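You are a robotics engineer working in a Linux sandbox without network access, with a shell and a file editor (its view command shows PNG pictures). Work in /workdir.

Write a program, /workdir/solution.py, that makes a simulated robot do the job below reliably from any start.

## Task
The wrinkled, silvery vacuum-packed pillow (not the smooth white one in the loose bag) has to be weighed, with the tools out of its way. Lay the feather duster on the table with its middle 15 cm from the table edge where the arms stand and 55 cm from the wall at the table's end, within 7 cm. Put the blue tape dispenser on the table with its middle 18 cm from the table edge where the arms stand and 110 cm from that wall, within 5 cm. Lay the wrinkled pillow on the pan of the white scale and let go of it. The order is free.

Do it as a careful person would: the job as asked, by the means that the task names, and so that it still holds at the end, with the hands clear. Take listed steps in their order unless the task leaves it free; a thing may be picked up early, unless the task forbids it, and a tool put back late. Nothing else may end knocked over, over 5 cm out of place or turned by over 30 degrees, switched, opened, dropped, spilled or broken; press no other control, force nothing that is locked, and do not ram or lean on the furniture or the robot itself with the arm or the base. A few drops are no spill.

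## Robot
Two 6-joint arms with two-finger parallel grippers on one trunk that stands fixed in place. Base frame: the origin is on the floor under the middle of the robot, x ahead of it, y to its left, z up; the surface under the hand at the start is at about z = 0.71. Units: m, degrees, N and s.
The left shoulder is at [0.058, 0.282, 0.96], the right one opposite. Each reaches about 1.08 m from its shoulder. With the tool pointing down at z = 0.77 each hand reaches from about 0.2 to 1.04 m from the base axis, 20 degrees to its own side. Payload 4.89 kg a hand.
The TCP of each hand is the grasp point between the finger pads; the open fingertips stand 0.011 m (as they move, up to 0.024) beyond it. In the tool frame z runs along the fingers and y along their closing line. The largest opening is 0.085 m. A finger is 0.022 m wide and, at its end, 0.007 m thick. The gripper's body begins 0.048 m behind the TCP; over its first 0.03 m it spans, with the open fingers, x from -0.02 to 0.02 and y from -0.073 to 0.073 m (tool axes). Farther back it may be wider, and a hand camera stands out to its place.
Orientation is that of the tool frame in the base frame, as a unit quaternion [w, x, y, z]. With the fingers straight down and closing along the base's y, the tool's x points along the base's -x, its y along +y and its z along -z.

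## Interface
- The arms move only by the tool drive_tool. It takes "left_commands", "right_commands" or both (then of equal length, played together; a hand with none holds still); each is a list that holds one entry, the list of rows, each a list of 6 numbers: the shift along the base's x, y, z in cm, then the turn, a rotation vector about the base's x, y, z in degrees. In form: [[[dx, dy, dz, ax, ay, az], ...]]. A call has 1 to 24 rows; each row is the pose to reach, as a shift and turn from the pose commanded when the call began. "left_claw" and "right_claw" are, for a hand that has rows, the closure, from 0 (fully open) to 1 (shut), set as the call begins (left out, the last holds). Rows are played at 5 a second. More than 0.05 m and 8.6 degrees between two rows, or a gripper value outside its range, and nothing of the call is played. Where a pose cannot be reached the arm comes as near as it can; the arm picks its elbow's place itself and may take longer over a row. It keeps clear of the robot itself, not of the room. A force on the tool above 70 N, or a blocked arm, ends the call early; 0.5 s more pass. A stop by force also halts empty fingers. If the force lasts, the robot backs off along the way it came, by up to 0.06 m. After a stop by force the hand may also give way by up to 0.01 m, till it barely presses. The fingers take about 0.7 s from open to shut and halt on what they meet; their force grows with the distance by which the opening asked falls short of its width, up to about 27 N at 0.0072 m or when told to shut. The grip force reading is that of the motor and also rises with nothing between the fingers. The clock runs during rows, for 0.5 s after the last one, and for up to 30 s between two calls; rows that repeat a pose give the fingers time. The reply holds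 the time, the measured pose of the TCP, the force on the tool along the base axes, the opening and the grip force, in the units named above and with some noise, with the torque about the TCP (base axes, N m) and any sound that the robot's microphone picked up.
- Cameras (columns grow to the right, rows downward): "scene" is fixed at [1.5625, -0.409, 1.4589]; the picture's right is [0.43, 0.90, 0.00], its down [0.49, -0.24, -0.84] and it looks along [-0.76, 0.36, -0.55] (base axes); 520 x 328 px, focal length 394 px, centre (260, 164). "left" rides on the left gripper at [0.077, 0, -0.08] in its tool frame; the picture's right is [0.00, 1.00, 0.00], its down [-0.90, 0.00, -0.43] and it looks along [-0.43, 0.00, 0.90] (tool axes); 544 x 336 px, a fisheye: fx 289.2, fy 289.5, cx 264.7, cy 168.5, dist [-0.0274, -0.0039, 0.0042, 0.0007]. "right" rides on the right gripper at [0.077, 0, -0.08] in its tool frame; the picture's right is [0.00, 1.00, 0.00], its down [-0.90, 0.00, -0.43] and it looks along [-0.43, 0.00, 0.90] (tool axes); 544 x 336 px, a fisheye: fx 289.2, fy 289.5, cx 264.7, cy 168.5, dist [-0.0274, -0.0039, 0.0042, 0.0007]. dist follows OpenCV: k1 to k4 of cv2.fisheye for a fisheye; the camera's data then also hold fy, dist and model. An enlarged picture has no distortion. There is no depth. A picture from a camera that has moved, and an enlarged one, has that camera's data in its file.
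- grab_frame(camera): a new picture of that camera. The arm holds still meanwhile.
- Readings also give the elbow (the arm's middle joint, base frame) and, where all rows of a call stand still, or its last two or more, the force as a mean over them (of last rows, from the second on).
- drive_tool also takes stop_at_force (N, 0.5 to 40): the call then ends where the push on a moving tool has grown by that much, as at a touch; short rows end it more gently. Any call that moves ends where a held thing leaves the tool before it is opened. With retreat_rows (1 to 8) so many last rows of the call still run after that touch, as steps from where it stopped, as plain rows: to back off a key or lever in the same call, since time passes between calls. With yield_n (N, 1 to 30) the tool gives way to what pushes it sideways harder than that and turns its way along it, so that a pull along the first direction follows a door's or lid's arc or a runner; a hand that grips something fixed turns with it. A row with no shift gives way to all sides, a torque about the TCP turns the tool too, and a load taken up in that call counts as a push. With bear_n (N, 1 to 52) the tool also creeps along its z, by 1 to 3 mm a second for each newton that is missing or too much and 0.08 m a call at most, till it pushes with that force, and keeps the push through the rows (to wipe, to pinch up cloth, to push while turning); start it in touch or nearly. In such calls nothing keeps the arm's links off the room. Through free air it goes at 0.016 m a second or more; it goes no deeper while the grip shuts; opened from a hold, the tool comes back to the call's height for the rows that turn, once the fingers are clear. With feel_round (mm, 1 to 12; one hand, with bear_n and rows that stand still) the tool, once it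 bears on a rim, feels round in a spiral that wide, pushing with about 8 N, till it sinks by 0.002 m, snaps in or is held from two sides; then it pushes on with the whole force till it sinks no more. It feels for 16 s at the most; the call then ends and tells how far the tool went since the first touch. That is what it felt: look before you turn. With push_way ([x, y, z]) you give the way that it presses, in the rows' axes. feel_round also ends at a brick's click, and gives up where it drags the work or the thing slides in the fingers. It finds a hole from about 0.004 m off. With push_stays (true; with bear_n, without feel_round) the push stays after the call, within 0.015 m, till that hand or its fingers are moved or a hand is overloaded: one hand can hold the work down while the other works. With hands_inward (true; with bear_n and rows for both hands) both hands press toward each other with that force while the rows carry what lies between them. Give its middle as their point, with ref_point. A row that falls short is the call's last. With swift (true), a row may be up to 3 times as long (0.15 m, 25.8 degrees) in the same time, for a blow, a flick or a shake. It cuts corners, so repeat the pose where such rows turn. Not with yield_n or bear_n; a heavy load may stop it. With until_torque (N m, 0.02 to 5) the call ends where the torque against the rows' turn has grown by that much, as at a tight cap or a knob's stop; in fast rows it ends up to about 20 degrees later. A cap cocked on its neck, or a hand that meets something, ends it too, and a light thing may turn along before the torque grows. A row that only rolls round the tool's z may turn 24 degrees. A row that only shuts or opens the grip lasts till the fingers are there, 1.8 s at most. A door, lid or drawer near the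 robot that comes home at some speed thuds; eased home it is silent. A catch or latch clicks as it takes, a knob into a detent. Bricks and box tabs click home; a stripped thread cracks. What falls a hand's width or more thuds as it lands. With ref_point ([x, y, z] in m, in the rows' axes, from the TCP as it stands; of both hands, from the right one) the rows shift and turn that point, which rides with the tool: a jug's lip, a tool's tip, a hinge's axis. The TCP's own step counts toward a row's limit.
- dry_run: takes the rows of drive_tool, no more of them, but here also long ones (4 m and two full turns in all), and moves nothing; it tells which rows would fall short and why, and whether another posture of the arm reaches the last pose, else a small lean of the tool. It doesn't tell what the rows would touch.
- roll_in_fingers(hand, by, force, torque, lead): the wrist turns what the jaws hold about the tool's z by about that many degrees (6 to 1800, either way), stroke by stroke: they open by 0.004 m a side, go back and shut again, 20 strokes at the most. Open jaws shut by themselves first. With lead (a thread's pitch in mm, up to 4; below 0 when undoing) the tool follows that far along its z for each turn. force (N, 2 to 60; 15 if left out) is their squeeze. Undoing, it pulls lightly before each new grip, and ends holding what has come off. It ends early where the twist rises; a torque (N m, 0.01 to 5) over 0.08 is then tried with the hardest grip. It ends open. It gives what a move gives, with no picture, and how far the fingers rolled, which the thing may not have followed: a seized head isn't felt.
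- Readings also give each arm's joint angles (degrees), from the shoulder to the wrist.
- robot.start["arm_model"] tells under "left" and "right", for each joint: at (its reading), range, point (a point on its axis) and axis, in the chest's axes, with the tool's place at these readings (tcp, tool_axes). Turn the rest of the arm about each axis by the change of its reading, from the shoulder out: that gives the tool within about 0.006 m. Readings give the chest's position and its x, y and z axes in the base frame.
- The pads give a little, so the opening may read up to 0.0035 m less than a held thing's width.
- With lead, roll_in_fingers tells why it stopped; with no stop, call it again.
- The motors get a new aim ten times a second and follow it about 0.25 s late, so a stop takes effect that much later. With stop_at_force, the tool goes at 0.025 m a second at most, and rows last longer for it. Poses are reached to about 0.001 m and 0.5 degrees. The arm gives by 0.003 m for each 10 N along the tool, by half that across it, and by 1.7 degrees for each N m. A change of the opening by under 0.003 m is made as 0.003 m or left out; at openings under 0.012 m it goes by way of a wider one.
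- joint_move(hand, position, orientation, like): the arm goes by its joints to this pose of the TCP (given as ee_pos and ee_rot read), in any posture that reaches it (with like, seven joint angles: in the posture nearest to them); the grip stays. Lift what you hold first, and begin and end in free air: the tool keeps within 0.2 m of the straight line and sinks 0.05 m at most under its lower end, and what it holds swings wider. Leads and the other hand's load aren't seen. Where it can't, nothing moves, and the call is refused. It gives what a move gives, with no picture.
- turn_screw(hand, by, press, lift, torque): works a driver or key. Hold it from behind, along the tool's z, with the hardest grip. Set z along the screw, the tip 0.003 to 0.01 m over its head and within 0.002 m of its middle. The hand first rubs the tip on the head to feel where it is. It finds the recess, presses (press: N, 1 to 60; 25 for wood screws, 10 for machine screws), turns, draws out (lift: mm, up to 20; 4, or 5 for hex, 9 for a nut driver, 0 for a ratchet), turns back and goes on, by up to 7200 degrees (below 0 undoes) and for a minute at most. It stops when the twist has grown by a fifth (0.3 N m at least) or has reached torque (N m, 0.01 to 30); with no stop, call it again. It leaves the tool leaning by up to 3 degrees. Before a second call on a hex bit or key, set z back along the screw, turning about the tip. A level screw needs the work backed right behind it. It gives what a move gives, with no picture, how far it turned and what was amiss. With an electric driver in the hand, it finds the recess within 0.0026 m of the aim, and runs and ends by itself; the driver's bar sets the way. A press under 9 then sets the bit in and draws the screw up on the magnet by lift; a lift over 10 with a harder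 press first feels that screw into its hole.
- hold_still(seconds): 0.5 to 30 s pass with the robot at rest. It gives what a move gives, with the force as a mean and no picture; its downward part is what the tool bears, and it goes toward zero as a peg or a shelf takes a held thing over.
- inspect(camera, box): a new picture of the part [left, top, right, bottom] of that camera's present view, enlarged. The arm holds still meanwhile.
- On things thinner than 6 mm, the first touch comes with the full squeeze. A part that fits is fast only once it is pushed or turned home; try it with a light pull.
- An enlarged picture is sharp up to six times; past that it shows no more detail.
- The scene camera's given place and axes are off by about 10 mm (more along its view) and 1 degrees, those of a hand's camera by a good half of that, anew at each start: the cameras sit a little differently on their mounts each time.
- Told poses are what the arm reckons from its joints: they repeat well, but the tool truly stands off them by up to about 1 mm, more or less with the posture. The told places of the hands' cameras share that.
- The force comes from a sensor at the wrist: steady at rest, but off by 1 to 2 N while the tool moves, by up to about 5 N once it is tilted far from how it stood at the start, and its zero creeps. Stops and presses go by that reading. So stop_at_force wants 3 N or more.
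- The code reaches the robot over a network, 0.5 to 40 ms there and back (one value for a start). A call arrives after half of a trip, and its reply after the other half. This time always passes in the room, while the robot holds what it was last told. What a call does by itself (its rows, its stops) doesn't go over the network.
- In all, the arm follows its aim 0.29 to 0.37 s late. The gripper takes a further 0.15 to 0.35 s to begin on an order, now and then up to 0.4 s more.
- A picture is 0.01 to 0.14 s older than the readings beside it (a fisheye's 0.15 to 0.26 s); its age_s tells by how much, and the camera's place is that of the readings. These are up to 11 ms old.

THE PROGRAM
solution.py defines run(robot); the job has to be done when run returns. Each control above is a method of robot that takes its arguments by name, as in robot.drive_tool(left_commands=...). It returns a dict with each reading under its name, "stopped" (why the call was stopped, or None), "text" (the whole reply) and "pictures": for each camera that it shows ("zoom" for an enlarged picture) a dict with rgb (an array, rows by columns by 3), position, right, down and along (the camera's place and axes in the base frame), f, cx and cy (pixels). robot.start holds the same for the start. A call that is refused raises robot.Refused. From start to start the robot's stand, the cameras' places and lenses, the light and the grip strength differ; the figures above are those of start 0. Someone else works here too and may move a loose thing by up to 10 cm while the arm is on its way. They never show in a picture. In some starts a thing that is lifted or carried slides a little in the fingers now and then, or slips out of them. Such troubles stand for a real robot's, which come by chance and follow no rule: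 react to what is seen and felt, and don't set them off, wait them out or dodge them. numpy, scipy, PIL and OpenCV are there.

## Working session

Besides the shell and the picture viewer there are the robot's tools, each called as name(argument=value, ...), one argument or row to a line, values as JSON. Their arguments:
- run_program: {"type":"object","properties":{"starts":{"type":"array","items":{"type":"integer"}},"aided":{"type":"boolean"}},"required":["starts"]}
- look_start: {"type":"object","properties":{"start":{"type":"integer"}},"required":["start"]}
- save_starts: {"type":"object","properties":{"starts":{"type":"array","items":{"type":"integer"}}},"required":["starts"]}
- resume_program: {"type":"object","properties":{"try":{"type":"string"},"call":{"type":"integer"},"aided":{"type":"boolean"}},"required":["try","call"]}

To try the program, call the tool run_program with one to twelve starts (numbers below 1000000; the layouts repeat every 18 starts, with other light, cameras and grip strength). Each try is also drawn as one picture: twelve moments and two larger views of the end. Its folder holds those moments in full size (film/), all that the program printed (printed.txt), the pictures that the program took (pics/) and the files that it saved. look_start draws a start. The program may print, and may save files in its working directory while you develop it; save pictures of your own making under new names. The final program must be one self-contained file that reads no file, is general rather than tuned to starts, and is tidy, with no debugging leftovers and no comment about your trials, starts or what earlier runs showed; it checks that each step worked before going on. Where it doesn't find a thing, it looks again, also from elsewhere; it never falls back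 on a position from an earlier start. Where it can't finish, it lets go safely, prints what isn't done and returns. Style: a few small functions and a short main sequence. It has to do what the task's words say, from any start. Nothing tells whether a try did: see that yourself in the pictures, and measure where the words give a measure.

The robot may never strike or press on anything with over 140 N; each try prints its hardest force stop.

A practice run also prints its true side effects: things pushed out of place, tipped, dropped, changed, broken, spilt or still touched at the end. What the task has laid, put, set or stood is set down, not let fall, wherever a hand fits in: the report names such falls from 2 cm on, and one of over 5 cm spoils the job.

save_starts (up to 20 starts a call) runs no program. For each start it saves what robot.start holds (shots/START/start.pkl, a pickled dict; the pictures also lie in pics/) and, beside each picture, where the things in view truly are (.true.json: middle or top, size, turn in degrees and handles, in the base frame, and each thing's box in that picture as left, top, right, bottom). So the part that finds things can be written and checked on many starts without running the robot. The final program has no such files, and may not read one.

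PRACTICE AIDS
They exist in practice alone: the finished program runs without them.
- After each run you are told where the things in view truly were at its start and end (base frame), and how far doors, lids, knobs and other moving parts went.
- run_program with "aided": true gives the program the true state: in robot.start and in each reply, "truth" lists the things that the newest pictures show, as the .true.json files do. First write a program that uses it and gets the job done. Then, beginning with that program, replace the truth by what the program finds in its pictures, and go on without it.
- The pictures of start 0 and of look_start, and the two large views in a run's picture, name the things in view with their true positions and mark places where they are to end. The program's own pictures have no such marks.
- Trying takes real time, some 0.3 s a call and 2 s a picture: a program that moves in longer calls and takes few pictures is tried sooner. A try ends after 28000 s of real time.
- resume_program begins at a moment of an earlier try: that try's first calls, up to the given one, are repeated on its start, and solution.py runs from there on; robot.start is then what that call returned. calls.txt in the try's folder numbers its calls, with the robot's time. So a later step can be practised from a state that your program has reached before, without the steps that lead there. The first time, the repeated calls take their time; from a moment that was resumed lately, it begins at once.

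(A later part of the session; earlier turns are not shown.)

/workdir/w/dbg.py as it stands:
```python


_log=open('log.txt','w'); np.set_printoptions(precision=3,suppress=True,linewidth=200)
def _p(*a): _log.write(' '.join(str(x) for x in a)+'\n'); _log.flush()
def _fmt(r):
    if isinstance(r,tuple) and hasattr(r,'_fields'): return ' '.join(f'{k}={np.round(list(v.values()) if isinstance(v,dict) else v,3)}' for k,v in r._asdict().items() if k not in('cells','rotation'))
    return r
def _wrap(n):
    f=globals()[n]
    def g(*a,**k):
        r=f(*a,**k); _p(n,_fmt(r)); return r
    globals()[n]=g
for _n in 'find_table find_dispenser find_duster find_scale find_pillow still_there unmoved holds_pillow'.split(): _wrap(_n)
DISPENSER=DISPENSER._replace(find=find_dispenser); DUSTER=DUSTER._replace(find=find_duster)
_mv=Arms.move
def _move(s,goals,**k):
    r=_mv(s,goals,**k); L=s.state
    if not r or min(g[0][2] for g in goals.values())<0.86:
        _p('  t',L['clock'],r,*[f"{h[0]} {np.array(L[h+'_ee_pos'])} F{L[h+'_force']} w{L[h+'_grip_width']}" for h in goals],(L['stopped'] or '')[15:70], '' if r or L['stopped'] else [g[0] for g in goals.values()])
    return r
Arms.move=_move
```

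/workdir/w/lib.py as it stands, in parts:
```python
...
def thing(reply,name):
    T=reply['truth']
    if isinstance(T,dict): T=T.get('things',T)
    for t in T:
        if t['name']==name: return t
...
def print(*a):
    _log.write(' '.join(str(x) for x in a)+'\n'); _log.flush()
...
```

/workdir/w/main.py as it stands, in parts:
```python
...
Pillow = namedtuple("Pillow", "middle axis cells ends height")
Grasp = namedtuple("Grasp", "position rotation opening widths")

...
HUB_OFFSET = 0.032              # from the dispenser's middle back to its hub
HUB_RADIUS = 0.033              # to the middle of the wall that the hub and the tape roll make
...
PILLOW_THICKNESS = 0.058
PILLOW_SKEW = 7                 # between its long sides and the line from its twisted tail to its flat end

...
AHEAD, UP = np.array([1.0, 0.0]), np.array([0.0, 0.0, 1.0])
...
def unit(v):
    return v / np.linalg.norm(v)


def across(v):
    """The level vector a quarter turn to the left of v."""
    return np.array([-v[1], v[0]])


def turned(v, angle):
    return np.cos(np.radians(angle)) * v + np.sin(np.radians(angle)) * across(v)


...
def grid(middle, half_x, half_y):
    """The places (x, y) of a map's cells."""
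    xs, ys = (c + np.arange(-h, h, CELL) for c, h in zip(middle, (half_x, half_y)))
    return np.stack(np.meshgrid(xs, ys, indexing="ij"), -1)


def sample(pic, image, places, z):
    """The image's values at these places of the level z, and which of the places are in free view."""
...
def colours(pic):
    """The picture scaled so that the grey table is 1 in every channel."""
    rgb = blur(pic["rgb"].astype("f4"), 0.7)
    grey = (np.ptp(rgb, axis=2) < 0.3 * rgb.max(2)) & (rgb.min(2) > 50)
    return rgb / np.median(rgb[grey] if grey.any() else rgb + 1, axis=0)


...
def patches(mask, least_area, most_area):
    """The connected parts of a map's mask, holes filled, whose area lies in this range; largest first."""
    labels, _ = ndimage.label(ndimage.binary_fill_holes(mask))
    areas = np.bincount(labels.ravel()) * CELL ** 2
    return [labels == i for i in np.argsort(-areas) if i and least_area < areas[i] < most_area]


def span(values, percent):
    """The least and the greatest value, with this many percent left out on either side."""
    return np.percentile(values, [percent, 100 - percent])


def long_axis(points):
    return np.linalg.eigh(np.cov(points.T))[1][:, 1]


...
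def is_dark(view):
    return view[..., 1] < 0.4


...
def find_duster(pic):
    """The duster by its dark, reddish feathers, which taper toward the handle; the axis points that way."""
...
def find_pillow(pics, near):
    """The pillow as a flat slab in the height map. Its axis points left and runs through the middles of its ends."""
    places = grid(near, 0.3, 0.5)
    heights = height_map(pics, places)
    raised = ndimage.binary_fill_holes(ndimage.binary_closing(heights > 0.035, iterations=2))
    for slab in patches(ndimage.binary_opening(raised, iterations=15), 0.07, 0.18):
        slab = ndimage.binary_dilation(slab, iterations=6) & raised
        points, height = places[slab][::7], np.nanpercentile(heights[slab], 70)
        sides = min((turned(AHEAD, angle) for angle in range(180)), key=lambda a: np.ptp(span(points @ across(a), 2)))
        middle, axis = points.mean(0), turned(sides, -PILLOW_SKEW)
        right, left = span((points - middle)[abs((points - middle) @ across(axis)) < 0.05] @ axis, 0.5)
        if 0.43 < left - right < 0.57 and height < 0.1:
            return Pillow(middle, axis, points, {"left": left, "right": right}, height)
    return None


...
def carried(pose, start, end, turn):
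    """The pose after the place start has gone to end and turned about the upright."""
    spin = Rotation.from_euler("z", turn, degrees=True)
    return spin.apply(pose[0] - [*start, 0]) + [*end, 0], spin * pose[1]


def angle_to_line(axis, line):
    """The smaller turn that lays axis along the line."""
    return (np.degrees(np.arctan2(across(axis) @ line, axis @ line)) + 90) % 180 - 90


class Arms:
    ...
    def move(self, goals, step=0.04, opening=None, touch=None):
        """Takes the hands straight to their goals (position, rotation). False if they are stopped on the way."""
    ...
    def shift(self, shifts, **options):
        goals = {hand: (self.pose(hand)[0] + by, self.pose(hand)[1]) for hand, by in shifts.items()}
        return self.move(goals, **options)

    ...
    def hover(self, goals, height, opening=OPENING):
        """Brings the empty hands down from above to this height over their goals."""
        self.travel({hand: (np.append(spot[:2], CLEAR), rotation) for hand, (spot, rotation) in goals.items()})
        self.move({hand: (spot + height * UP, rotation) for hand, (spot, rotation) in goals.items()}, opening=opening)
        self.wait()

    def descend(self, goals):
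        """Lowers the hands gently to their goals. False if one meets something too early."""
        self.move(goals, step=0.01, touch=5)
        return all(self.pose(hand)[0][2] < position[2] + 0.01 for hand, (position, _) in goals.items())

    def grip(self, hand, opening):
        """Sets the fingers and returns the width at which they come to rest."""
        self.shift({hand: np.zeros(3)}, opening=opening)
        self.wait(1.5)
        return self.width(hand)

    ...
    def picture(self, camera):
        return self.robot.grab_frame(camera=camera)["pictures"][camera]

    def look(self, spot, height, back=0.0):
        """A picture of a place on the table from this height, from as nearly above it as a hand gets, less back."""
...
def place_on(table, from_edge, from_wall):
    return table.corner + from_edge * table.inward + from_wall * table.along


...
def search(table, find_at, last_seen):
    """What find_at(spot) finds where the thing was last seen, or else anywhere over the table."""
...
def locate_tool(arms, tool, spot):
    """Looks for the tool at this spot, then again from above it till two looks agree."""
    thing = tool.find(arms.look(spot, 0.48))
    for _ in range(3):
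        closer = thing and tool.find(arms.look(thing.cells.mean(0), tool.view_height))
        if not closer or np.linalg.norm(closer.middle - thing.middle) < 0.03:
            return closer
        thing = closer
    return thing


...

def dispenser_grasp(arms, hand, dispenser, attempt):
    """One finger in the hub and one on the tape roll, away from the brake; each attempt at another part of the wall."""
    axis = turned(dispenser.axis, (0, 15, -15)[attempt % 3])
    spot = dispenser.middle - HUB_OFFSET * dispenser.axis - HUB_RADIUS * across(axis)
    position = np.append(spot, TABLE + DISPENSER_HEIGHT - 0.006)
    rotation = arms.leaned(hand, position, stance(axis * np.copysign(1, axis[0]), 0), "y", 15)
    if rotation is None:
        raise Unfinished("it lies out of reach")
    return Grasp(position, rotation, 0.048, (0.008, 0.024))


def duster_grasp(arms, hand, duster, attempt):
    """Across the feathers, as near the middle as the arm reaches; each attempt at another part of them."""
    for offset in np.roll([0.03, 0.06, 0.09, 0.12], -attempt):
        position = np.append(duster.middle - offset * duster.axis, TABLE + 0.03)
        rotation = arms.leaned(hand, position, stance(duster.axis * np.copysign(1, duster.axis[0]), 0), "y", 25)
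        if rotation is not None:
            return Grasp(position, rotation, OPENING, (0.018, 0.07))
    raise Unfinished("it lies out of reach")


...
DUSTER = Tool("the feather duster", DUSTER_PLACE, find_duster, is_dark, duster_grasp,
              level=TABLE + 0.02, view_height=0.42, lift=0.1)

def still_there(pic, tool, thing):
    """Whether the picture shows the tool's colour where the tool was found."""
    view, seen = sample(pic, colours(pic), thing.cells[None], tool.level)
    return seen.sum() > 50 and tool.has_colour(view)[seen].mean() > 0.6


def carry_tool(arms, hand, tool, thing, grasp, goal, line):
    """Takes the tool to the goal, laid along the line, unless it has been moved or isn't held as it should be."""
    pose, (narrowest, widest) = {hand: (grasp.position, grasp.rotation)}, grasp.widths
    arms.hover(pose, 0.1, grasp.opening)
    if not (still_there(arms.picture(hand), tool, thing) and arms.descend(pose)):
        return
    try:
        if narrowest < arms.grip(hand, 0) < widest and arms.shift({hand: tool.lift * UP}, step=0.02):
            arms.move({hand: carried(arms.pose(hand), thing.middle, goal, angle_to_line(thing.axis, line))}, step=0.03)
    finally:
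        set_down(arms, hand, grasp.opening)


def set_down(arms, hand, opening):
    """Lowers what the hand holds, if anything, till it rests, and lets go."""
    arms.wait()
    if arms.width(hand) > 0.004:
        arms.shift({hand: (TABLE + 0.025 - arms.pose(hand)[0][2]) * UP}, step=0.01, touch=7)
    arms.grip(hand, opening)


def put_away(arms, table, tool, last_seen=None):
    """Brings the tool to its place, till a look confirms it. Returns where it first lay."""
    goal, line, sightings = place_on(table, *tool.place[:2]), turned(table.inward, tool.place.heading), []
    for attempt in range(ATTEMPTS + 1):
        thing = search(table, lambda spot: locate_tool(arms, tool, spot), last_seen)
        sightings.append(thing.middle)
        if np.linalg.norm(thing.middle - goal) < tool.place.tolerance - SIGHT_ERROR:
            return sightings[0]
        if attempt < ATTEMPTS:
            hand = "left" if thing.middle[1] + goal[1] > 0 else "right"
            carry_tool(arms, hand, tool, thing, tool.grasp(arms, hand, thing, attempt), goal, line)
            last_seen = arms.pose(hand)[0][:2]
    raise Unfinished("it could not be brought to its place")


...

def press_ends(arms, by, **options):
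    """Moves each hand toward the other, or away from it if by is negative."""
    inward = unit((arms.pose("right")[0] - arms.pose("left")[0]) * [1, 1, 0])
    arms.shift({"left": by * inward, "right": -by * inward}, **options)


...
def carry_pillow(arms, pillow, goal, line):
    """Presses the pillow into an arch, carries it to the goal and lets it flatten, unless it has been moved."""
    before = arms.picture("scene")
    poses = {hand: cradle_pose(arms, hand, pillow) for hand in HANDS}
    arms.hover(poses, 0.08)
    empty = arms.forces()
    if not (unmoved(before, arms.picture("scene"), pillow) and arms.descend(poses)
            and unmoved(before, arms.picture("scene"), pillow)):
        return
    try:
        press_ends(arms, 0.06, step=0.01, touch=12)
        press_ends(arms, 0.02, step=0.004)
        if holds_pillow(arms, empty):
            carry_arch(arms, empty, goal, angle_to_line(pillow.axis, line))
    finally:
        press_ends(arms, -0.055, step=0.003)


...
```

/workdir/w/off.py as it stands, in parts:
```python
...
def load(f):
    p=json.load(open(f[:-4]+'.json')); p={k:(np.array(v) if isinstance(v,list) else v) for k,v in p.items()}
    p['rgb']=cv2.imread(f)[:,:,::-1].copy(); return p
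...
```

```bash
cd /workdir; echo 110; sed -n '/find_scale/,$p' runs/014_start110/log.txt | cut -c1-170 | tr -s ' ' | grep -v -E 'holds_pillow True' | head -48; echo 114; head -24 runs/014_start114/log.txt | cut -c1-150| tr -s ' '
```

```text
110
find_scale middle=[ 0.662 -0.156] axis=[1. 0.]
find_pillow middle=[ 0.986 -0.073] axis=[-0.087 0.996] ends=[ 0.253 -0.239] height=0.061
 t 118.0 True l [0.962 0.209 0.809] F[0.4, -0.5, 0.1] w0.085 r [ 1.01 -0.34 0.821] F[0.7, 0.7, 0.6] w0.085 
unmoved True
 t 124.6 True l [0.962 0.208 0.73 ] F[0.5, -0.9, 0.1] w0.085 r [ 1.01 -0.341 0.741] F[-0.3, 0.5, 0.5] w0.085 
unmoved True
 t 127.7 True l [0.967 0.152 0.73 ] F[-0.8, 7.0, -0.1] w0.085 r [ 1.004 -0.284 0.74 ] F[0.8, -6.6, -1.5] w0.0862 
 t 129.7 True l [0.969 0.132 0.73 ] F[-1.2, 6.8, -0.5] w0.085 r [ 1.003 -0.263 0.74 ] F[1.4, -5.8, -1.5] w0.0862 
 t 133.1 True l [0.969 0.131 0.789] F[-0.7, 5.4, -1.5] w0.085 r [ 1.003 -0.263 0.8 ] F[0.9, -5.5, -1.5] w0.0862 
 t 136.3 True l [0.873 0.101 0.789] F[-0.5, 5.0, -1.2] w0.085 r [ 0.899 -0.293 0.8 ] F[1.8, -5.4, -1.2] w0.0862 
 t 139.5 True l [0.778 0.073 0.789] F[-0.4, 5.2, -1.3] w0.085 r [ 0.795 -0.324 0.8 ] F[1.4, -5.5, -1.4] w0.0862 
 t 142.7 True l [0.682 0.042 0.789] F[-0.3, 4.9, -0.9] w0.085 r [ 0.693 -0.353 0.8 ] F[1.0, -5.3, -1.4] w0.0862 
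 t 145.9 True l [0.682 0.042 0.742] F[-0.3, 4.3, -0.6] w0.085 r [ 0.692 -0.353 0.753] F[0.9, -5.5, -0.7] w0.0862 
 t 150.4 True l [0.68 0.096 0.741] F[0.2, 1.9, -0.7] w0.085 r [ 0.693 -0.407 0.753] F[0.6, -2.5, -0.9] w0.0862 
find_scale None
find_pillow middle=[ 0.74 -0.167] axis=[0.423 0.906] ends=[ 0.29 -0.232] height=0.075
 t 172.1 True l [0.875 0.123 0.809] F[0.6, -1.1, -0.3] w0.085 r [ 0.628 -0.405 0.809] F[0.2, 0.6, 0.1] w0.085 
unmoved True
 t 178.6 True l [0.875 0.124 0.731] F[0.4, -1.5, 2.4] w0.085 r [ 0.629 -0.405 0.73 ] F[0.5, 0.6, 0.2] w0.085 
unmoved True
 t 181.8 True l [0.851 0.073 0.731] F[3.5, 7.0, -0.2] w0.085 r [ 0.654 -0.352 0.729] F[-3.1, -6.7, -0.7] w0.085 
 t 183.5 True l [0.842 0.053 0.73 ] F[3.2, 5.6, 0.0] w0.085 r [ 0.663 -0.333 0.73 ] F[-2.7, -5.2, -0.9] w0.085 
 t 186.9 True l [0.841 0.053 0.79 ] F[2.6, 5.0, -2.1] w0.085 r [ 0.662 -0.333 0.789] F[-2.7, -5.1, -1.3] w0.085 
 t 189.5 True l [0.788 0.059 0.789] F[2.2, 4.9, -1.6] w0.085 r [ 0.672 -0.35 0.79 ] F[-1.9, -4.9, -1.1] w0.085 
 t 192.1 True l [0.735 0.06 0.789] F[1.0, 5.3, -1.5] w0.085 r [ 0.682 -0.362 0.788] F[-1.2, -5.0, -1.1] w0.085 
 t 194.8 True l [0.68 0.057 0.79 ] F[0.3, 5.2, -1.0] w0.085 r [ 0.693 -0.368 0.789] F[-0.3, -5.1, -0.7] w0.085 
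 t 198.0 True l [0.68 0.057 0.743] F[0.1, 5.2, -1.6] w0.085 r [ 0.693 -0.368 0.742] F[0.3, -5.5, 0.0] w0.085 
 t 202.5 True l [0.679 0.11 0.744] F[0.7, -1.3, 0.1] w0.085 r [ 0.694 -0.422 0.742] F[-0.2, 1.1, 0.0] w0.085 
find_scale None
find_pillow middle=[ 0.698 -0.171] axis=[0. 1.] ends=[ 0.257 -0.247] height=0.077
find_dispenser middle=[ 0.485 -0.513] axis=[-0.976 -0.218]
find_dispenser middle=[ 0.483 -0.514] axis=[-0.978 -0.209]
find_duster middle=[0.426 0.056] axis=[-0.053 0.999]
find_duster middle=[0.442 0.056] axis=[-0.054 0.999]
114
find_table corner=[0.245 0.693] inward=[ 1. -0.024] along=[-0.024 -1. ]
find_dispenser None
find_dispenser middle=[ 0.568 -0.06 ] axis=[-0.996 -0.088]
find_dispenser middle=[ 0.571 -0.057] axis=[-0.999 -0.054]
still_there True
 t 23.8 True r [ 0.602 -0.023 0.764] F[0.1, 0.5, 0.9] w0.0484 
 t 25.3 True r [ 0.601 -0.023 0.765] F[-0.3, -0.1, 3.2] w0.0159 
 t 28.4 True r [ 0.601 -0.022 0.789] F[0.2, 0.2, -1.4] w0.0159 
 t 31.8 True r [ 0.432 -0.379 0.789] F[0.9, 0.7, -1.3] w0.0159 
 t 35.8 False r [ 0.432 -0.379 0.747] F[0.0, 0.4, -1.0] w0.0159 6 (right hand): the force on the tool changed by as muc 
 t 37.3 True r [ 0.432 -0.379 0.747] F[0.3, 0.4, 0.8] w0.0484 
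find_dispenser middle=[ 0.383 -0.409] axis=[-0.931 0.365]
find_dispenser middle=[ 0.382 -0.409] axis=[-0.922 0.388]
find_duster middle=[0.963 0.464] axis=[0.988 0.157]
find_duster None
find_duster None
find_duster None
find_duster middle=[0.984 0.479] axis=[0.987 0.159]
find_duster middle=[0.984 0.479] axis=[0.987 0.16 ]
 t 75.3 True l [0.954 0.474 0.84 ] F[0.5, 0.0, 0.3] w0.0853 
still_there True
 t 81.3 True l [0.955 0.474 0.74 ] F[0.2, 0.0, 0.0] w0.0853 
 t 83.3 True l [0.955 0.474 0.744] F[-1.4, -0.5, 7.4] w0.0415 
 t 87.0 True l [0.954 0.474 0.84 ] F[0.2, -0.3, -0.4] w0.0336 
```

```bash
cd /workdir; cat > w/t9.py <<'E'
import sys; sys.path.insert(0,'w')
from main import *; from off import *
np.set_printoptions(precision=3,suppress=True,linewidth=200)
F=[f for f in sorted(glob.glob('runs/014_start114/pics/*.png'))][11:17]
ims=[]
for f in F:
    pic=load(f); places = grid(pic["position"][:2] + [0.1, 0], 0.45, 0.55)
    view, seen = sample(pic, colours(pic), places, DUSTER.level)
    m=ndimage.binary_opening(seen & is_dark(view))
    im=(view[:,:,::-1]*110).clip(0,255).astype('u1'); im[~seen]//=3; im[m&~ndimage.binary_erosion(m)]=(0,255,0)
    cv2.putText(im,f[-13:]+str(find_duster(pic) is not None),(5,20),0,0.6,(255,255,255),1); ims.append(im[:450,:550])
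    for fe in patches(m,0.005,0.1):
        p=places[fe]; a=long_axis(p); t=view[fe]
        print(f[-13:],p.mean(0),'A %.3f L %.2f red %.2f'%(fe.sum()*4e-6,np.ptp(p@a),np.mean(t[:,0]>1.6*t[:,1])),seen[ndimage.binary_dilation(fe,iterations=2)].all())
cv2.imwrite('w/t.png',np.vstack([np.hstack(ims[i:i+3]) for i in (0,3)]))
E
python w/t9.py
```

```text
044_right.png [ 1.163 -0.108] A 0.035 L 0.52 red 0.48 False
044_right.png [0.864 0.449] A 0.021 L 0.27 red 0.21 True
044_right.png [ 1.154 -0.499] A 0.007 L 0.13 red 0.00 False
/048_left.png [1.26  0.364] A 0.031 L 0.28 red 0.99 False
/048_left.png [0.887 0.464] A 0.017 L 0.28 red 0.24 False
051_right.png [0.8   0.449] A 0.010 L 0.14 red 0.46 False
055_right.png [0.193 0.177] A 0.008 L 0.18 red 0.96 False
055_right.png [ 0.128 -0.465] A 0.006 L 0.22 red 0.05 False
/059_left.png [1.163 0.018] A 0.018 L 0.43 red 0.27 False
/059_left.png [0.888 0.463] A 0.018 L 0.28 red 0.23 True
/059_left.png [1.274 0.428] A 0.014 L 0.20 red 0.99 True
/059_left.png [1.289 0.286] A 0.010 L 0.19 red 1.00 False
/062_left.png [1.275 0.398] A 0.019 L 0.29 red 0.99 False
/062_left.png [0.887 0.464] A 0.017 L 0.28 red 0.24 True
```

View /workdir/w/t.png

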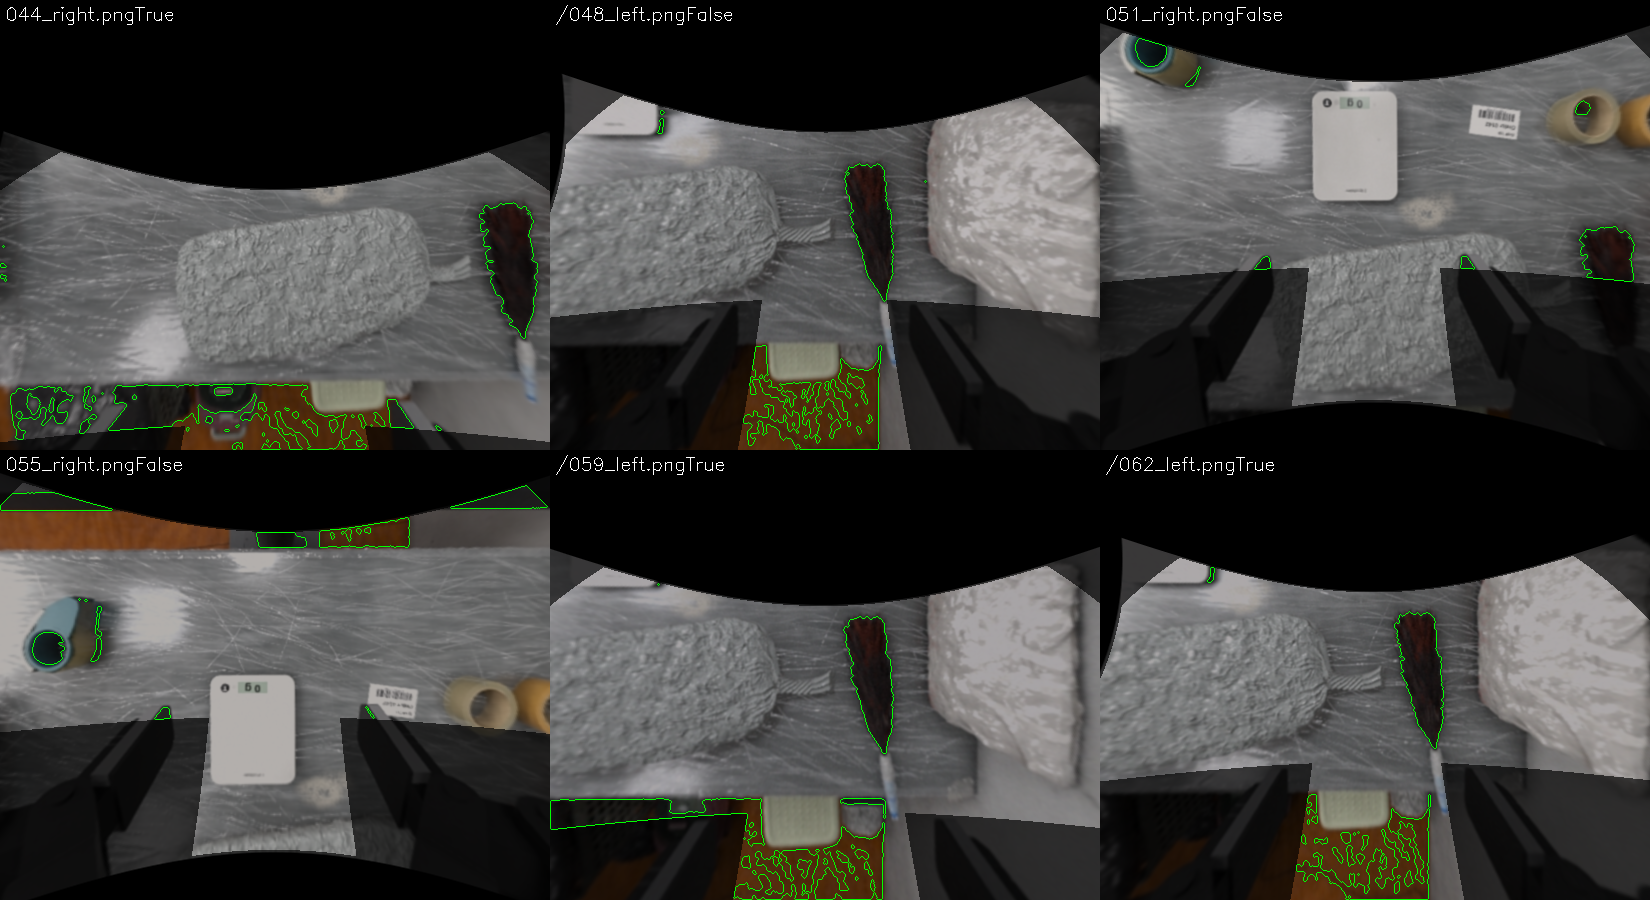

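```bash
cd /workdir; python - <<'E'
s=open('w/main.py').read()
def rep(a,b):
    global s
    assert s.count(a)==1,(s.count(a),a); s=s.replace(a,b)
rep("arms.look(thing.cells.mean(0), tool.view_height)","arms.look((thing.middle + thing.cells.mean(0)) / 2, tool.view_height)")
rep("view_height=0.42","view_height=0.45")
rep('''def dispenser_grasp(arms, hand, dispenser, attempt):
    """One finger in the hub and one on the tape roll, away from the brake; each attempt at another part of the wall."""
    axis = turned(dispenser.axis, (0, 15, -15)[attempt % 3])
    spot = dispenser.middle - HUB_OFFSET * dispenser.axis - HUB_RADIUS * across(axis)
''','''def dispenser_grasp(arms, hand, dispenser, misses):
    """One finger in the hub and one on the tape roll, on the side away from the brake; a little aside after a miss."""
    axis = dispenser.axis
    aside = 0.009 * turned(axis, (0, 180, 90, -90)[misses % 4]) * (misses > 0)
    spot = dispenser.middle - HUB_OFFSET * axis - HUB_RADIUS * across(axis) + aside
''')
rep('''def duster_grasp(arms, hand, duster, attempt):
    """Across the feathers, as near the middle as the arm reaches; each attempt at another part of them."""
    for offset in np.roll([0.03, 0.06, 0.09, 0.12], -attempt):''','''def duster_grasp(arms, hand, duster, misses):
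    """Across the feathers, as near the middle as the arm reaches; at another part of them after a miss."""
    for offset in np.roll([0.03, 0.06, 0.09, 0.12], -misses):''')
i=s.index('def carry_tool'); j=s.index('def set_down')
s=s[:i]+'''def carry_tool(arms, hand, tool, thing, grasp, goal, line):
    """Takes the tool to the goal and lays it along the line, unless it has been moved. False if the grasp misses."""
    pose, (narrowest, widest) = {hand: (grasp.position, grasp.rotation)}, grasp.widths
    arms.hover(pose, 0.1, grasp.opening)
    if not still_there(arms.picture(hand), tool, thing):
        return True
    if not arms.descend(pose):
        return False
    try:
        held = narrowest < arms.grip(hand, 0) < widest
        if held and arms.shift({hand: tool.lift * UP}, step=0.02):
            arms.move({hand: carried(arms.pose(hand), thing.middle, goal, angle_to_line(thing.axis, line))}, step=0.03)
        return held
    finally:
        set_down(arms, hand, grasp.opening)


'''+s[j:]
rep('''    goal, line, sightings = place_on(table, *tool.place[:2]), turned(table.inward, tool.place.heading), []
''','''    goal, line = place_on(table, *tool.place[:2]), turned(table.inward, tool.place.heading)
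    sightings, misses = [], 0
''')
rep('''            carry_tool(arms, hand, tool, thing, tool.grasp(arms, hand, thing, attempt), goal, line)
''','''            if not carry_tool(arms, hand, tool, thing, tool.grasp(arms, hand, thing, misses), goal, line):
                misses += 1
''')
rep('''def press_ends(arms, by, **options):
    """Moves each hand toward the other, or away from it if by is negative."""
    inward = unit((arms.pose("right")[0] - arms.pose("left")[0]) * [1, 1, 0])
    arms.shift({"left": by * inward, "right": -by * inward}, **options)
''','''def set_span(arms, span, **options):
    """Moves the hands evenly together or apart till they stand this far from each other."""
    gap = (arms.pose("right")[0] - arms.pose("left")[0]) * [1, 1, 0]
    by = (gap - span * unit(gap)) / 2
    arms.shift({"left": by, "right": -by}, **options)
''')
rep('''        press_ends(arms, 0.06, step=0.01, touch=12)
        press_ends(arms, 0.02, step=0.004)
''','''        set_span(arms, ARCH_SPAN, step=0.005, touch=25)
''')
rep('''        press_ends(arms, -0.055, step=0.003)
''','''        set_span(arms, FREE_SPAN, step=0.003)
''')
rep('''PILLOW_SKEW = 7 ''','''ARCH_SPAN = 0.435               # between the hands when the pillow stands as an arch
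FREE_SPAN = 0.57                # between the hands when it lies flat and untouched
PILLOW_SKEW = 7 ''')
rep('''def span(values, percent):''','''def bounds(values, percent):''')
rep("np.ptp(span(points @ across(a), 2))","np.ptp(bounds(points @ across(a), 2))")
rep("right, left = span((points","right, left = bounds((points")
open('w/main.py','w').write(s)
E
cat > w/fault.py <<'E'

# ---- fault harness (development only)
import os,re
_cwd=os.getcwd(); _m=re.search(r'start(\d+)',_cwd); _p('cwd',_cwd)
_k=int(_m.group(1)) if _m else int(np.random.default_rng().integers(1000))
_rng=np.random.default_rng(_k); _p('seed',_k)
_once=set()
_ct=carry_tool
def carry_tool(arms,hand,tool,thing,grasp,goal,line):
    if tool.name in _once: return _ct(arms,hand,tool,thing,grasp,goal,line)
    _once.add(tool.name); part=_rng.uniform(0.05,0.85); _p('DROP',tool.name,round(part,2))
    pose={hand:(grasp.position,grasp.rotation)}
    arms.hover(pose,0.1,grasp.opening); arms.descend(pose); arms.grip(hand,0); arms.shift({hand:tool.lift*UP},step=0.02)
    arms.move({hand:carried(arms.pose(hand),thing.middle,thing.middle+part*(goal-thing.middle),part*angle_to_line(thing.axis,line))},step=0.03)
    arms.grip(hand,grasp.opening); return True
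_cp=carry_pillow
def carry_pillow(arms,pillow,goal,line):
    if 'p' in _once: return _cp(arms,pillow,goal,line)
    _once.add('p'); d=np.array([[0.07,0.0],[0.02,-0.1],[0.0,0.1],[-0.06,0.07],[0.06,-0.07],[0.06,0.07]][_k%6]); t=_rng.uniform(-15,15)
    _p('MOVE pillow',d,round(t)); return _cp(arms,pillow,pillow.middle+d,turned(pillow.axis,t))
E
awk 'length>120{print FILENAME": "FNR": "length}' w/main.py; cat w/main.py w/dbg.py w/fault.py > solution.py
```

```text
(no output)
```

run_program(
  starts=[118,119,120,121,122,123],
  aided=true,
)

```text
start 118: the program ran to its end; ended at 292 s after 184 calls; force stops 0; side effects: none; picture: runs/015_start118/film.png
truly, at the start (base frame, m): feather duster middle [1.03, 0.386, 0.727], turned -170.0 degrees; packing table back strip top [0.415, -0.25, 0.71], turned 90.0 degrees; tape dispenser middle [0.636, -0.152, 0.758], turned 90.0 degrees; vacuum-packed pillow middle [0.97, -0.059, 0.74]; parcel scale pan top [0.668, -0.15, 0.728], turned -90.0 degrees; parcel scale tare button middle [0.564, -0.205, 0.729], slid to -0.0 (shut 0.0, open 0.002); tape brake middle [0.672, -0.189, 0.758], turned to -0.0 degrees (shut 0.0, open 2.0); packing tape roll middle [0.668, -0.15, 0.758], turned to 0.0 degrees (shut 0.0, open 360.0); parcel scale middle [0.65, -0.15, 0.719], turned -90.0 degrees; packing tape roll middle [0.605, 0.44, 0.734], turned 90.0 degrees; packing tape roll middle [0.6, 0.3, 0.734], turned 90.0 degrees
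truly, at the end (base frame, m): feather duster middle [0.435, 0.048, 0.727], turned -93.0 degrees; packing table back strip top [0.415, -0.25, 0.71], turned 90.0 degrees; tape dispenser middle [0.46, -0.503, 0.74], turned 83.0 degrees; vacuum-packed pillow middle [0.678, -0.143, 0.756]; parcel scale pan top [0.668, -0.15, 0.728], turned -90.0 degrees; packing tape roll middle [0.492, -0.505, 0.74], turned to 1.2 degrees (shut 0.0, open 360.0); tape brake middle [0.492, -0.544, 0.74], turned to -0.0 degrees (shut 0.0, open 2.0); packing tape roll middle [0.6, 0.3, 0.734], turned 90.0 degrees; packing tape roll middle [0.605, 0.44, 0.734], turned 90.0 degrees; parcel scale tare button middle [0.564, -0.205, 0.729], slid to -0.0 (shut 0.0, open 0.002); shipping label middle [0.6, 0.14, 0.71], turned -98.0 degrees
truly, parts that move: parcel scale tare button slides from 0 (shut) to 2 (open) mm: -0 at the start, -0 to -0 on the way, -0 at the end; tape brake turns from 0 (shut) to 2 (open) degrees: -0 at the start, -0 to -0 on the way, -0 at the end; packing tape roll turns from 0 (shut) to 360 (open) degrees: 0 at the start, 0 to 0 on the way, 0 at the end; packing tape roll turns from 0 (shut) to 360 (open) degrees: 0 at the start, 0 to 0 on the way, 0 at the end; packing tape roll turns from 0 (shut) to 360 (open) degrees: 0 at the start, 0 to 0 on the way, 0 at the end; packing tape roll turns from 0 (shut) to 360 (open) degrees: -7.1 at the start, -7.1 to -7.1 on the way, -7.1 at the end; packing tape roll turns from 0 (shut) to 360 (open) degrees: 1.3 at the start, 1.3 to 1.3 on the way, 1.3 at the end; packing tape roll turns from 0 (shut) to 360 (open) degrees: 1.2 at the start, 1.2 to 1.2 on the way, 1.2 at the end

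start 119: the program ran to its end; ended at 291 s after 184 calls; force stops 0; side effects: none; picture: runs/015_start119/film.png
truly, at the start (base frame, m): feather duster middle [1.03, 0.486, 0.727], turned -170.0 degrees; packing table back strip top [0.415, -0.15, 0.71], turned 90.0 degrees; tape dispenser middle [0.636, -0.052, 0.758], turned 90.0 degrees; vacuum-packed pillow middle [0.97, 0.041, 0.74]; parcel scale pan top [0.668, -0.05, 0.728], turned -90.0 degrees; parcel scale tare button middle [0.564, -0.105, 0.729], slid to -0.0 (shut 0.0, open 0.002); tape brake middle [0.672, -0.089, 0.758], turned to -0.0 degrees (shut 0.0, open 2.0); packing tape roll middle [0.668, -0.05, 0.758], turned to 0.0 degrees (shut 0.0, open 360.0); parcel scale middle [0.65, -0.05, 0.719], turned -90.0 degrees; packing tape roll middle [0.605, 0.54, 0.734], turned 90.0 degrees; packing tape roll middle [0.6, 0.4, 0.734], turned 90.0 degrees
truly, at the end (base frame, m): feather duster middle [0.437, 0.139, 0.727], turned -91.0 degrees; packing table back strip top [0.415, -0.15, 0.71], turned 90.0 degrees; tape dispenser middle [0.469, -0.4, 0.74], turned 89.0 degrees; vacuum-packed pillow middle [0.68, -0.045, 0.756]; parcel scale pan top [0.668, -0.05, 0.728], turned -90.0 degrees; packing tape roll middle [0.501, -0.398, 0.74], turned to 6.1 degrees (shut 0.0, open 360.0); tape brake middle [0.505, -0.438, 0.74], turned to -0.0 degrees (shut 0.0, open 2.0); packing tape roll middle [0.6, 0.4, 0.734], turned 90.0 degrees; shipping label middle [0.6, 0.24, 0.71], turned -98.0 degrees
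truly, parts that move: parcel scale tare button slides from 0 (shut) to 2 (open) mm: -0 at the start, -0 to -0 on the way, -0 at the end; tape brake turns from 0 (shut) to 2 (open) degrees: -0 at the start, -0 to -0 on the way, -0 at the end; packing tape roll turns from 0 (shut) to 360 (open) degrees: 0 at the start, 0 to 0 on the way, 0 at the end; packing tape roll turns from 0 (shut) to 360 (open) degrees: 0 at the start, 0 to 6.1 on the way, 6.1 at the end; packing tape roll turns from 0 (shut) to 360 (open) degrees: -1.3 at the start, -1.3 to -1.3 on the way, -1.3 at the end; packing tape roll turns from 0 (shut) to 360 (open) degrees: -1.3 at the start, -1.3 to -1.3 on the way, -1.3 at the end; packing tape roll turns from 0 (shut) to 360 (open) degrees: -1.5 at the start, -1.5 to -1.5 on the way, -1.5 at the end; packing tape roll turns from 0 (shut) to 360 (open) degrees: 6.2 at the start, 6.2 to 6.2 on the way, 6.2 at the end

start 120: the program ran to its end; ended at 295 s after 196 calls; force stops 0; side effects: none; picture: runs/015_start120/film.png
truly, at the start (base frame, m): feather duster middle [0.98, 0.436, 0.727], turned -170.0 degrees; packing table back strip top [0.365, -0.2, 0.71], turned 90.0 degrees; tape dispenser middle [0.586, -0.102, 0.758], turned 90.0 degrees; vacuum-packed pillow middle [0.92, -0.009, 0.74]; parcel scale pan top [0.618, -0.1, 0.728], turned -90.0 degrees; tape brake middle [0.622, -0.139, 0.758], turned to -0.0 degrees (shut 0.0, open 2.0); packing tape roll middle [0.555, 0.49, 0.734], turned 90.0 degrees; packing tape roll middle [0.618, -0.1, 0.758], turned to 0.0 degrees (shut 0.0, open 360.0); packing tape roll middle [0.55, 0.35, 0.734], turned 90.0 degrees; parcel scale tare button middle [0.514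, -0.155, 0.729], slid to -0.0 (shut 0.0, open 0.002); parcel scale middle [0.6, -0.1, 0.719], turned -90.0 degrees
truly, at the end (base frame, m): feather duster middle [0.375, 0.114, 0.727], turned -87.0 degrees; packing table back strip top [0.365, -0.2, 0.71], turned 90.0 degrees; tape dispenser middle [0.411, -0.444, 0.74], turned 86.0 degrees; vacuum-packed pillow middle [0.624, -0.098, 0.756]; parcel scale pan top [0.618, -0.1, 0.728], turned -90.0 degrees; packing tape roll middle [0.444, -0.444, 0.74], turned to 0.7 degrees (shut 0.0, open 360.0); tape brake middle [0.445, -0.483, 0.74], turned to -0.0 degrees (shut 0.0, open 2.0); packing tape roll middle [0.55, 0.35, 0.734], turned 90.0 degrees; shipping label middle [0.55, 0.19, 0.71], turned -98.0 degrees; packing tape roll middle [0.555, 0.49, 0.734], turned 90.0 degrees
truly, parts that move: tape brake turns from 0 (shut) to 2 (open) degrees: -0 at the start, -0 to -0 on the way, -0 at the end; packing tape roll turns from 0 (shut) to 360 (open) degrees: 0 at the start, 0 to 0 on the way, 0 at the end; parcel scale tare button slides from 0 (shut) to 2 (open) mm: -0 at the start, -0 to -0 on the way, -0 at the end; packing tape roll turns from 0 (shut) to 360 (open) degrees: -0.1 at the start, -0.1 to -0.1 on the way, -0.1 at the end; packing tape roll turns from 0 (shut) to 360 (open) degrees: -0.1 at the start, -0.1 to -0.1 on the way, -0.1 at the end; packing tape roll turns from 0 (shut) to 360 (open) degrees: -0.1 at the start, -0.1 to -0.1 on the way, -0.1 at the end; packing tape roll turns from 0 (shut) to 360 (open) degrees: 0.6 at the start, 0.6 to 0.6 on the way, 0.6 at the end; packing tape roll turns from 0 (shut) to 360 (open) degrees: 0.6 at the start, 0.6 to 0.6 on the way, 0.6 at the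 end

start 121: the program ran to its end; ended at 314 s after 211 calls; force stops 0; side effects: none; picture: runs/015_start121/film.png
truly, at the start (base frame, m): feather duster middle [1.03, 0.386, 0.727], turned -170.0 degrees; packing table back strip top [0.415, -0.25, 0.71], turned 90.0 degrees; tape dispenser middle [0.636, -0.152, 0.758], turned 90.0 degrees; vacuum-packed pillow middle [0.97, -0.059, 0.74]; parcel scale pan top [0.668, -0.15, 0.728], turned -90.0 degrees; packing tape roll middle [0.6, 0.3, 0.734], turned 90.0 degrees; packing tape roll middle [0.605, 0.44, 0.734], turned 90.0 degrees; tape brake middle [0.672, -0.189, 0.758], turned to -0.0 degrees (shut 0.0, open 2.0); shipping label middle [0.6, 0.14, 0.71], turned -98.0 degrees; parcel scale tare button middle [0.564, -0.205, 0.729], slid to -0.0 (shut 0.0, open 0.002); packing tape roll middle [0.668, -0.15, 0.758], turned to 0.0 degrees (shut 0.0, open 360.0); parcel scale middle [0.65, -0.15, 0.719], turned -90.0 degrees; bag bundle middle [0.869, 0.548, 0.78]
truly, at the end (base frame, m): feather duster middle [0.434, 0.053, 0.727], turned -87.0 degrees; packing table back strip top [0.415, -0.25, 0.71], turned 90.0 degrees; tape dispenser middle [0.465, -0.492, 0.74], turned 87.0 degrees; vacuum-packed pillow middle [0.629, -0.144, 0.756]; parcel scale pan top [0.668, -0.15, 0.728], turned -90.0 degrees; packing tape roll middle [0.497, -0.492, 0.74], turned to -13.3 degrees (shut 0.0, open 360.0); tape brake middle [0.5, -0.531, 0.74], turned to -0.0 degrees (shut 0.0, open 2.0); packing tape roll middle [0.599, 0.303, 0.734], turned 91.0 degrees; packing tape roll middle [0.605, 0.44, 0.734], turned 90.0 degrees; parcel scale tare button middle [0.564, -0.205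, 0.729], slid to -0.0 (shut 0.0, open 0.002); shipping label middle [0.6, 0.14, 0.71], turned -98.0 degrees
truly, parts that move: tape brake turns from 0 (shut) to 2 (open) degrees: -0 at the start, -0 to -0 on the way, -0 at the end; parcel scale tare button slides from 0 (shut) to 2 (open) mm: -0 at the start, -0 to -0 on the way, -0 at the end; packing tape roll turns from 0 (shut) to 360 (open) degrees: 0 at the start, 0 to 0 on the way, 0 at the end; packing tape roll turns from 0 (shut) to 360 (open) degrees: -2.6 at the start, -2.6 to -2.6 on the way, -2.6 at the end; packing tape roll turns from 0 (shut) to 360 (open) degrees: -2.6 at the start, -2.6 to -2.6 on the way, -2.6 at the end; packing tape roll turns from 0 (shut) to 360 (open) degrees: -14.5 at the start, -14.5 to -14.5 on the way, -14.5 at the end; packing tape roll turns from 0 (shut) to 360 (open) degrees: -13.4 at the start, -13.4 to -13.4 on the way, -13.4 at the end; packing tape roll turns from 0 (shut) to 360 (open) degrees: -13.3 at the start, -13.3 to -13.3 on the way, -13.3 at the end

start 122: the program ran to its end; ended at 293 s after 184 calls; force stops 0; side effects: none; picture: runs/015_start122/film.png
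truly, at the start (base frame, m): feather duster middle [1.03, 0.486, 0.727], turned -170.0 degrees; packing table back strip top [0.415, -0.15, 0.71], turned 90.0 degrees; tape dispenser middle [0.636, -0.052, 0.758], turned 90.0 degrees; vacuum-packed pillow middle [0.97, 0.041, 0.74]; parcel scale pan top [0.668, -0.05, 0.728], turned -90.0 degrees; parcel scale tare button middle [0.564, -0.105, 0.729], slid to -0.0 (shut 0.0, open 0.002); tape brake middle [0.672, -0.089, 0.758], turned to -0.0 degrees (shut 0.0, open 2.0); packing tape roll middle [0.6, 0.4, 0.734], turned 90.0 degrees; packing tape roll middle [0.668, -0.05, 0.758], turned to 0.0 degrees (shut 0.0, open 360.0); parcel scale middle [0.65, -0.05, 0.719], turned -90.0 degrees; shipping label middle [0.6, 0.24, 0.71], turned -98.0 degrees; packing tape roll middle [0.605, 0.54, 0.734], turned 90.0 degrees
truly, at the end (base frame, m): feather duster middle [0.425, 0.148, 0.727], turned -88.0 degrees; packing table back strip top [0.415, -0.15, 0.71], turned 90.0 degrees; tape dispenser middle [0.464, -0.414, 0.74], turned 88.0 degrees; vacuum-packed pillow middle [0.68, -0.06, 0.757]; parcel scale pan top [0.668, -0.05, 0.728], turned -90.0 degrees; packing tape roll middle [0.497, -0.413, 0.74], turned to 9.8 degrees (shut 0.0, open 360.0); tape brake middle [0.499, -0.453, 0.74], turned to -0.0 degrees (shut 0.0, open 2.0); packing tape roll middle [0.6, 0.4, 0.734], turned 90.0 degrees; shipping label middle [0.6, 0.24, 0.71], turned -98.0 degrees
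truly, parts that move: parcel scale tare button slides from 0 (shut) to 2 (open) mm: -0 at the start, -0 to -0 on the way, -0 at the end; tape brake turns from 0 (shut) to 2 (open) degrees: -0 at the start, -0 to -0 on the way, -0 at the end; packing tape roll turns from 0 (shut) to 360 (open) degrees: 0 at the start, 0 to 0 on the way, 0 at the end; packing tape roll turns from 0 (shut) to 360 (open) degrees: -1.4 at the start, -1.4 to -1.4 on the way, -1.4 at the end; packing tape roll turns from 0 (shut) to 360 (open) degrees: -1.4 at the start, -1.4 to -1.4 on the way, -1.4 at the end; packing tape roll turns from 0 (shut) to 360 (open) degrees: -1.6 at the start, -1.6 to -1.6 on the way, -1.6 at the end; packing tape roll turns from 0 (shut) to 360 (open) degrees: 9.8 at the start, 9.8 to 9.8 on the way, 9.8 at the end; packing tape roll turns from 0 (shut) to 360 (open) degrees: 9.7 at the start, 9.7 to 9.7 on the way, 9.7 at the end

start 123: the program ran to its end; ended at 433 s after 267 calls; force stops 0; side effects: none; picture: runs/015_start123/film.png
truly, at the start (base frame, m): feather duster middle [0.98, 0.436, 0.727], turned -170.0 degrees; packing table back strip top [0.365, -0.2, 0.71], turned 90.0 degrees; tape dispenser middle [0.586, -0.102, 0.758], turned 90.0 degrees; vacuum-packed pillow middle [0.92, -0.009, 0.74]; parcel scale pan top [0.618, -0.1, 0.728], turned -90.0 degrees; tape brake middle [0.622, -0.139, 0.758], turned to -0.0 degrees (shut 0.0, open 2.0); packing tape roll middle [0.618, -0.1, 0.758], turned to 0.0 degrees (shut 0.0, open 360.0); parcel scale tare button middle [0.514, -0.155, 0.729], slid to -0.0 (shut 0.0, open 0.002); parcel scale middle [0.6, -0.1, 0.719], turned -90.0 degrees; packing tape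 roll middle [0.555, 0.49, 0.734], turned 90.0 degrees; packing tape roll middle [0.55, 0.35, 0.734], turned 90.0 degrees
truly, at the end (base frame, m): feather duster middle [0.369, 0.115, 0.727], turned -86.0 degrees; packing table back strip top [0.365, -0.2, 0.71], turned 90.0 degrees; tape dispenser middle [0.414, -0.444, 0.74], turned 88.0 degrees; vacuum-packed pillow middle [0.865, 0.063, 0.74]; parcel scale pan top [0.618, -0.1, 0.728], turned -90.0 degrees; packing tape roll middle [0.446, -0.443, 0.74], turned to -0.5 degrees (shut 0.0, open 360.0); tape brake middle [0.449, -0.482, 0.74], turned to -0.0 degrees (shut 0.0, open 2.0); packing tape roll middle [0.55, 0.35, 0.734], turned 90.0 degrees; shipping label middle [0.55, 0.19, 0.71], turned -98.0 degrees; packing tape roll middle [0.555, 0.49, 0.734], turned 90.0 degrees
truly, parts that move: tape brake turns from 0 (shut) to 2 (open) degrees: -0 at the start, -0 to -0 on the way, -0 at the end; packing tape roll turns from 0 (shut) to 360 (open) degrees: 0 at the start, 0 to 0 on the way, 0 at the end; parcel scale tare button slides from 0 (shut) to 2 (open) mm: -0 at the start, -0 to -0 on the way, -0 at the end; packing tape roll turns from 0 (shut) to 360 (open) degrees: -1.5 at the start, -1.5 to -1.5 on the way, -1.5 at the end; packing tape roll turns from 0 (shut) to 360 (open) degrees: -1.5 at the start, -1.5 to -1.5 on the way, -1.5 at the end; packing tape roll turns from 0 (shut) to 360 (open) degrees: -1.5 at the start, -1.5 to -1.5 on the way, -1.5 at the end; packing tape roll turns from 0 (shut) to 360 (open) degrees: -1.6 at the start, -1.6 to -1.6 on the way, -1.6 at the end; packing tape roll turns from 0 (shut) to 360 (open) degrees: -0.5 at the start, -0.5 to -0.5 on the way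, -0.5 at the end
Not done: the pillow: it could not be laid on the pan.
```

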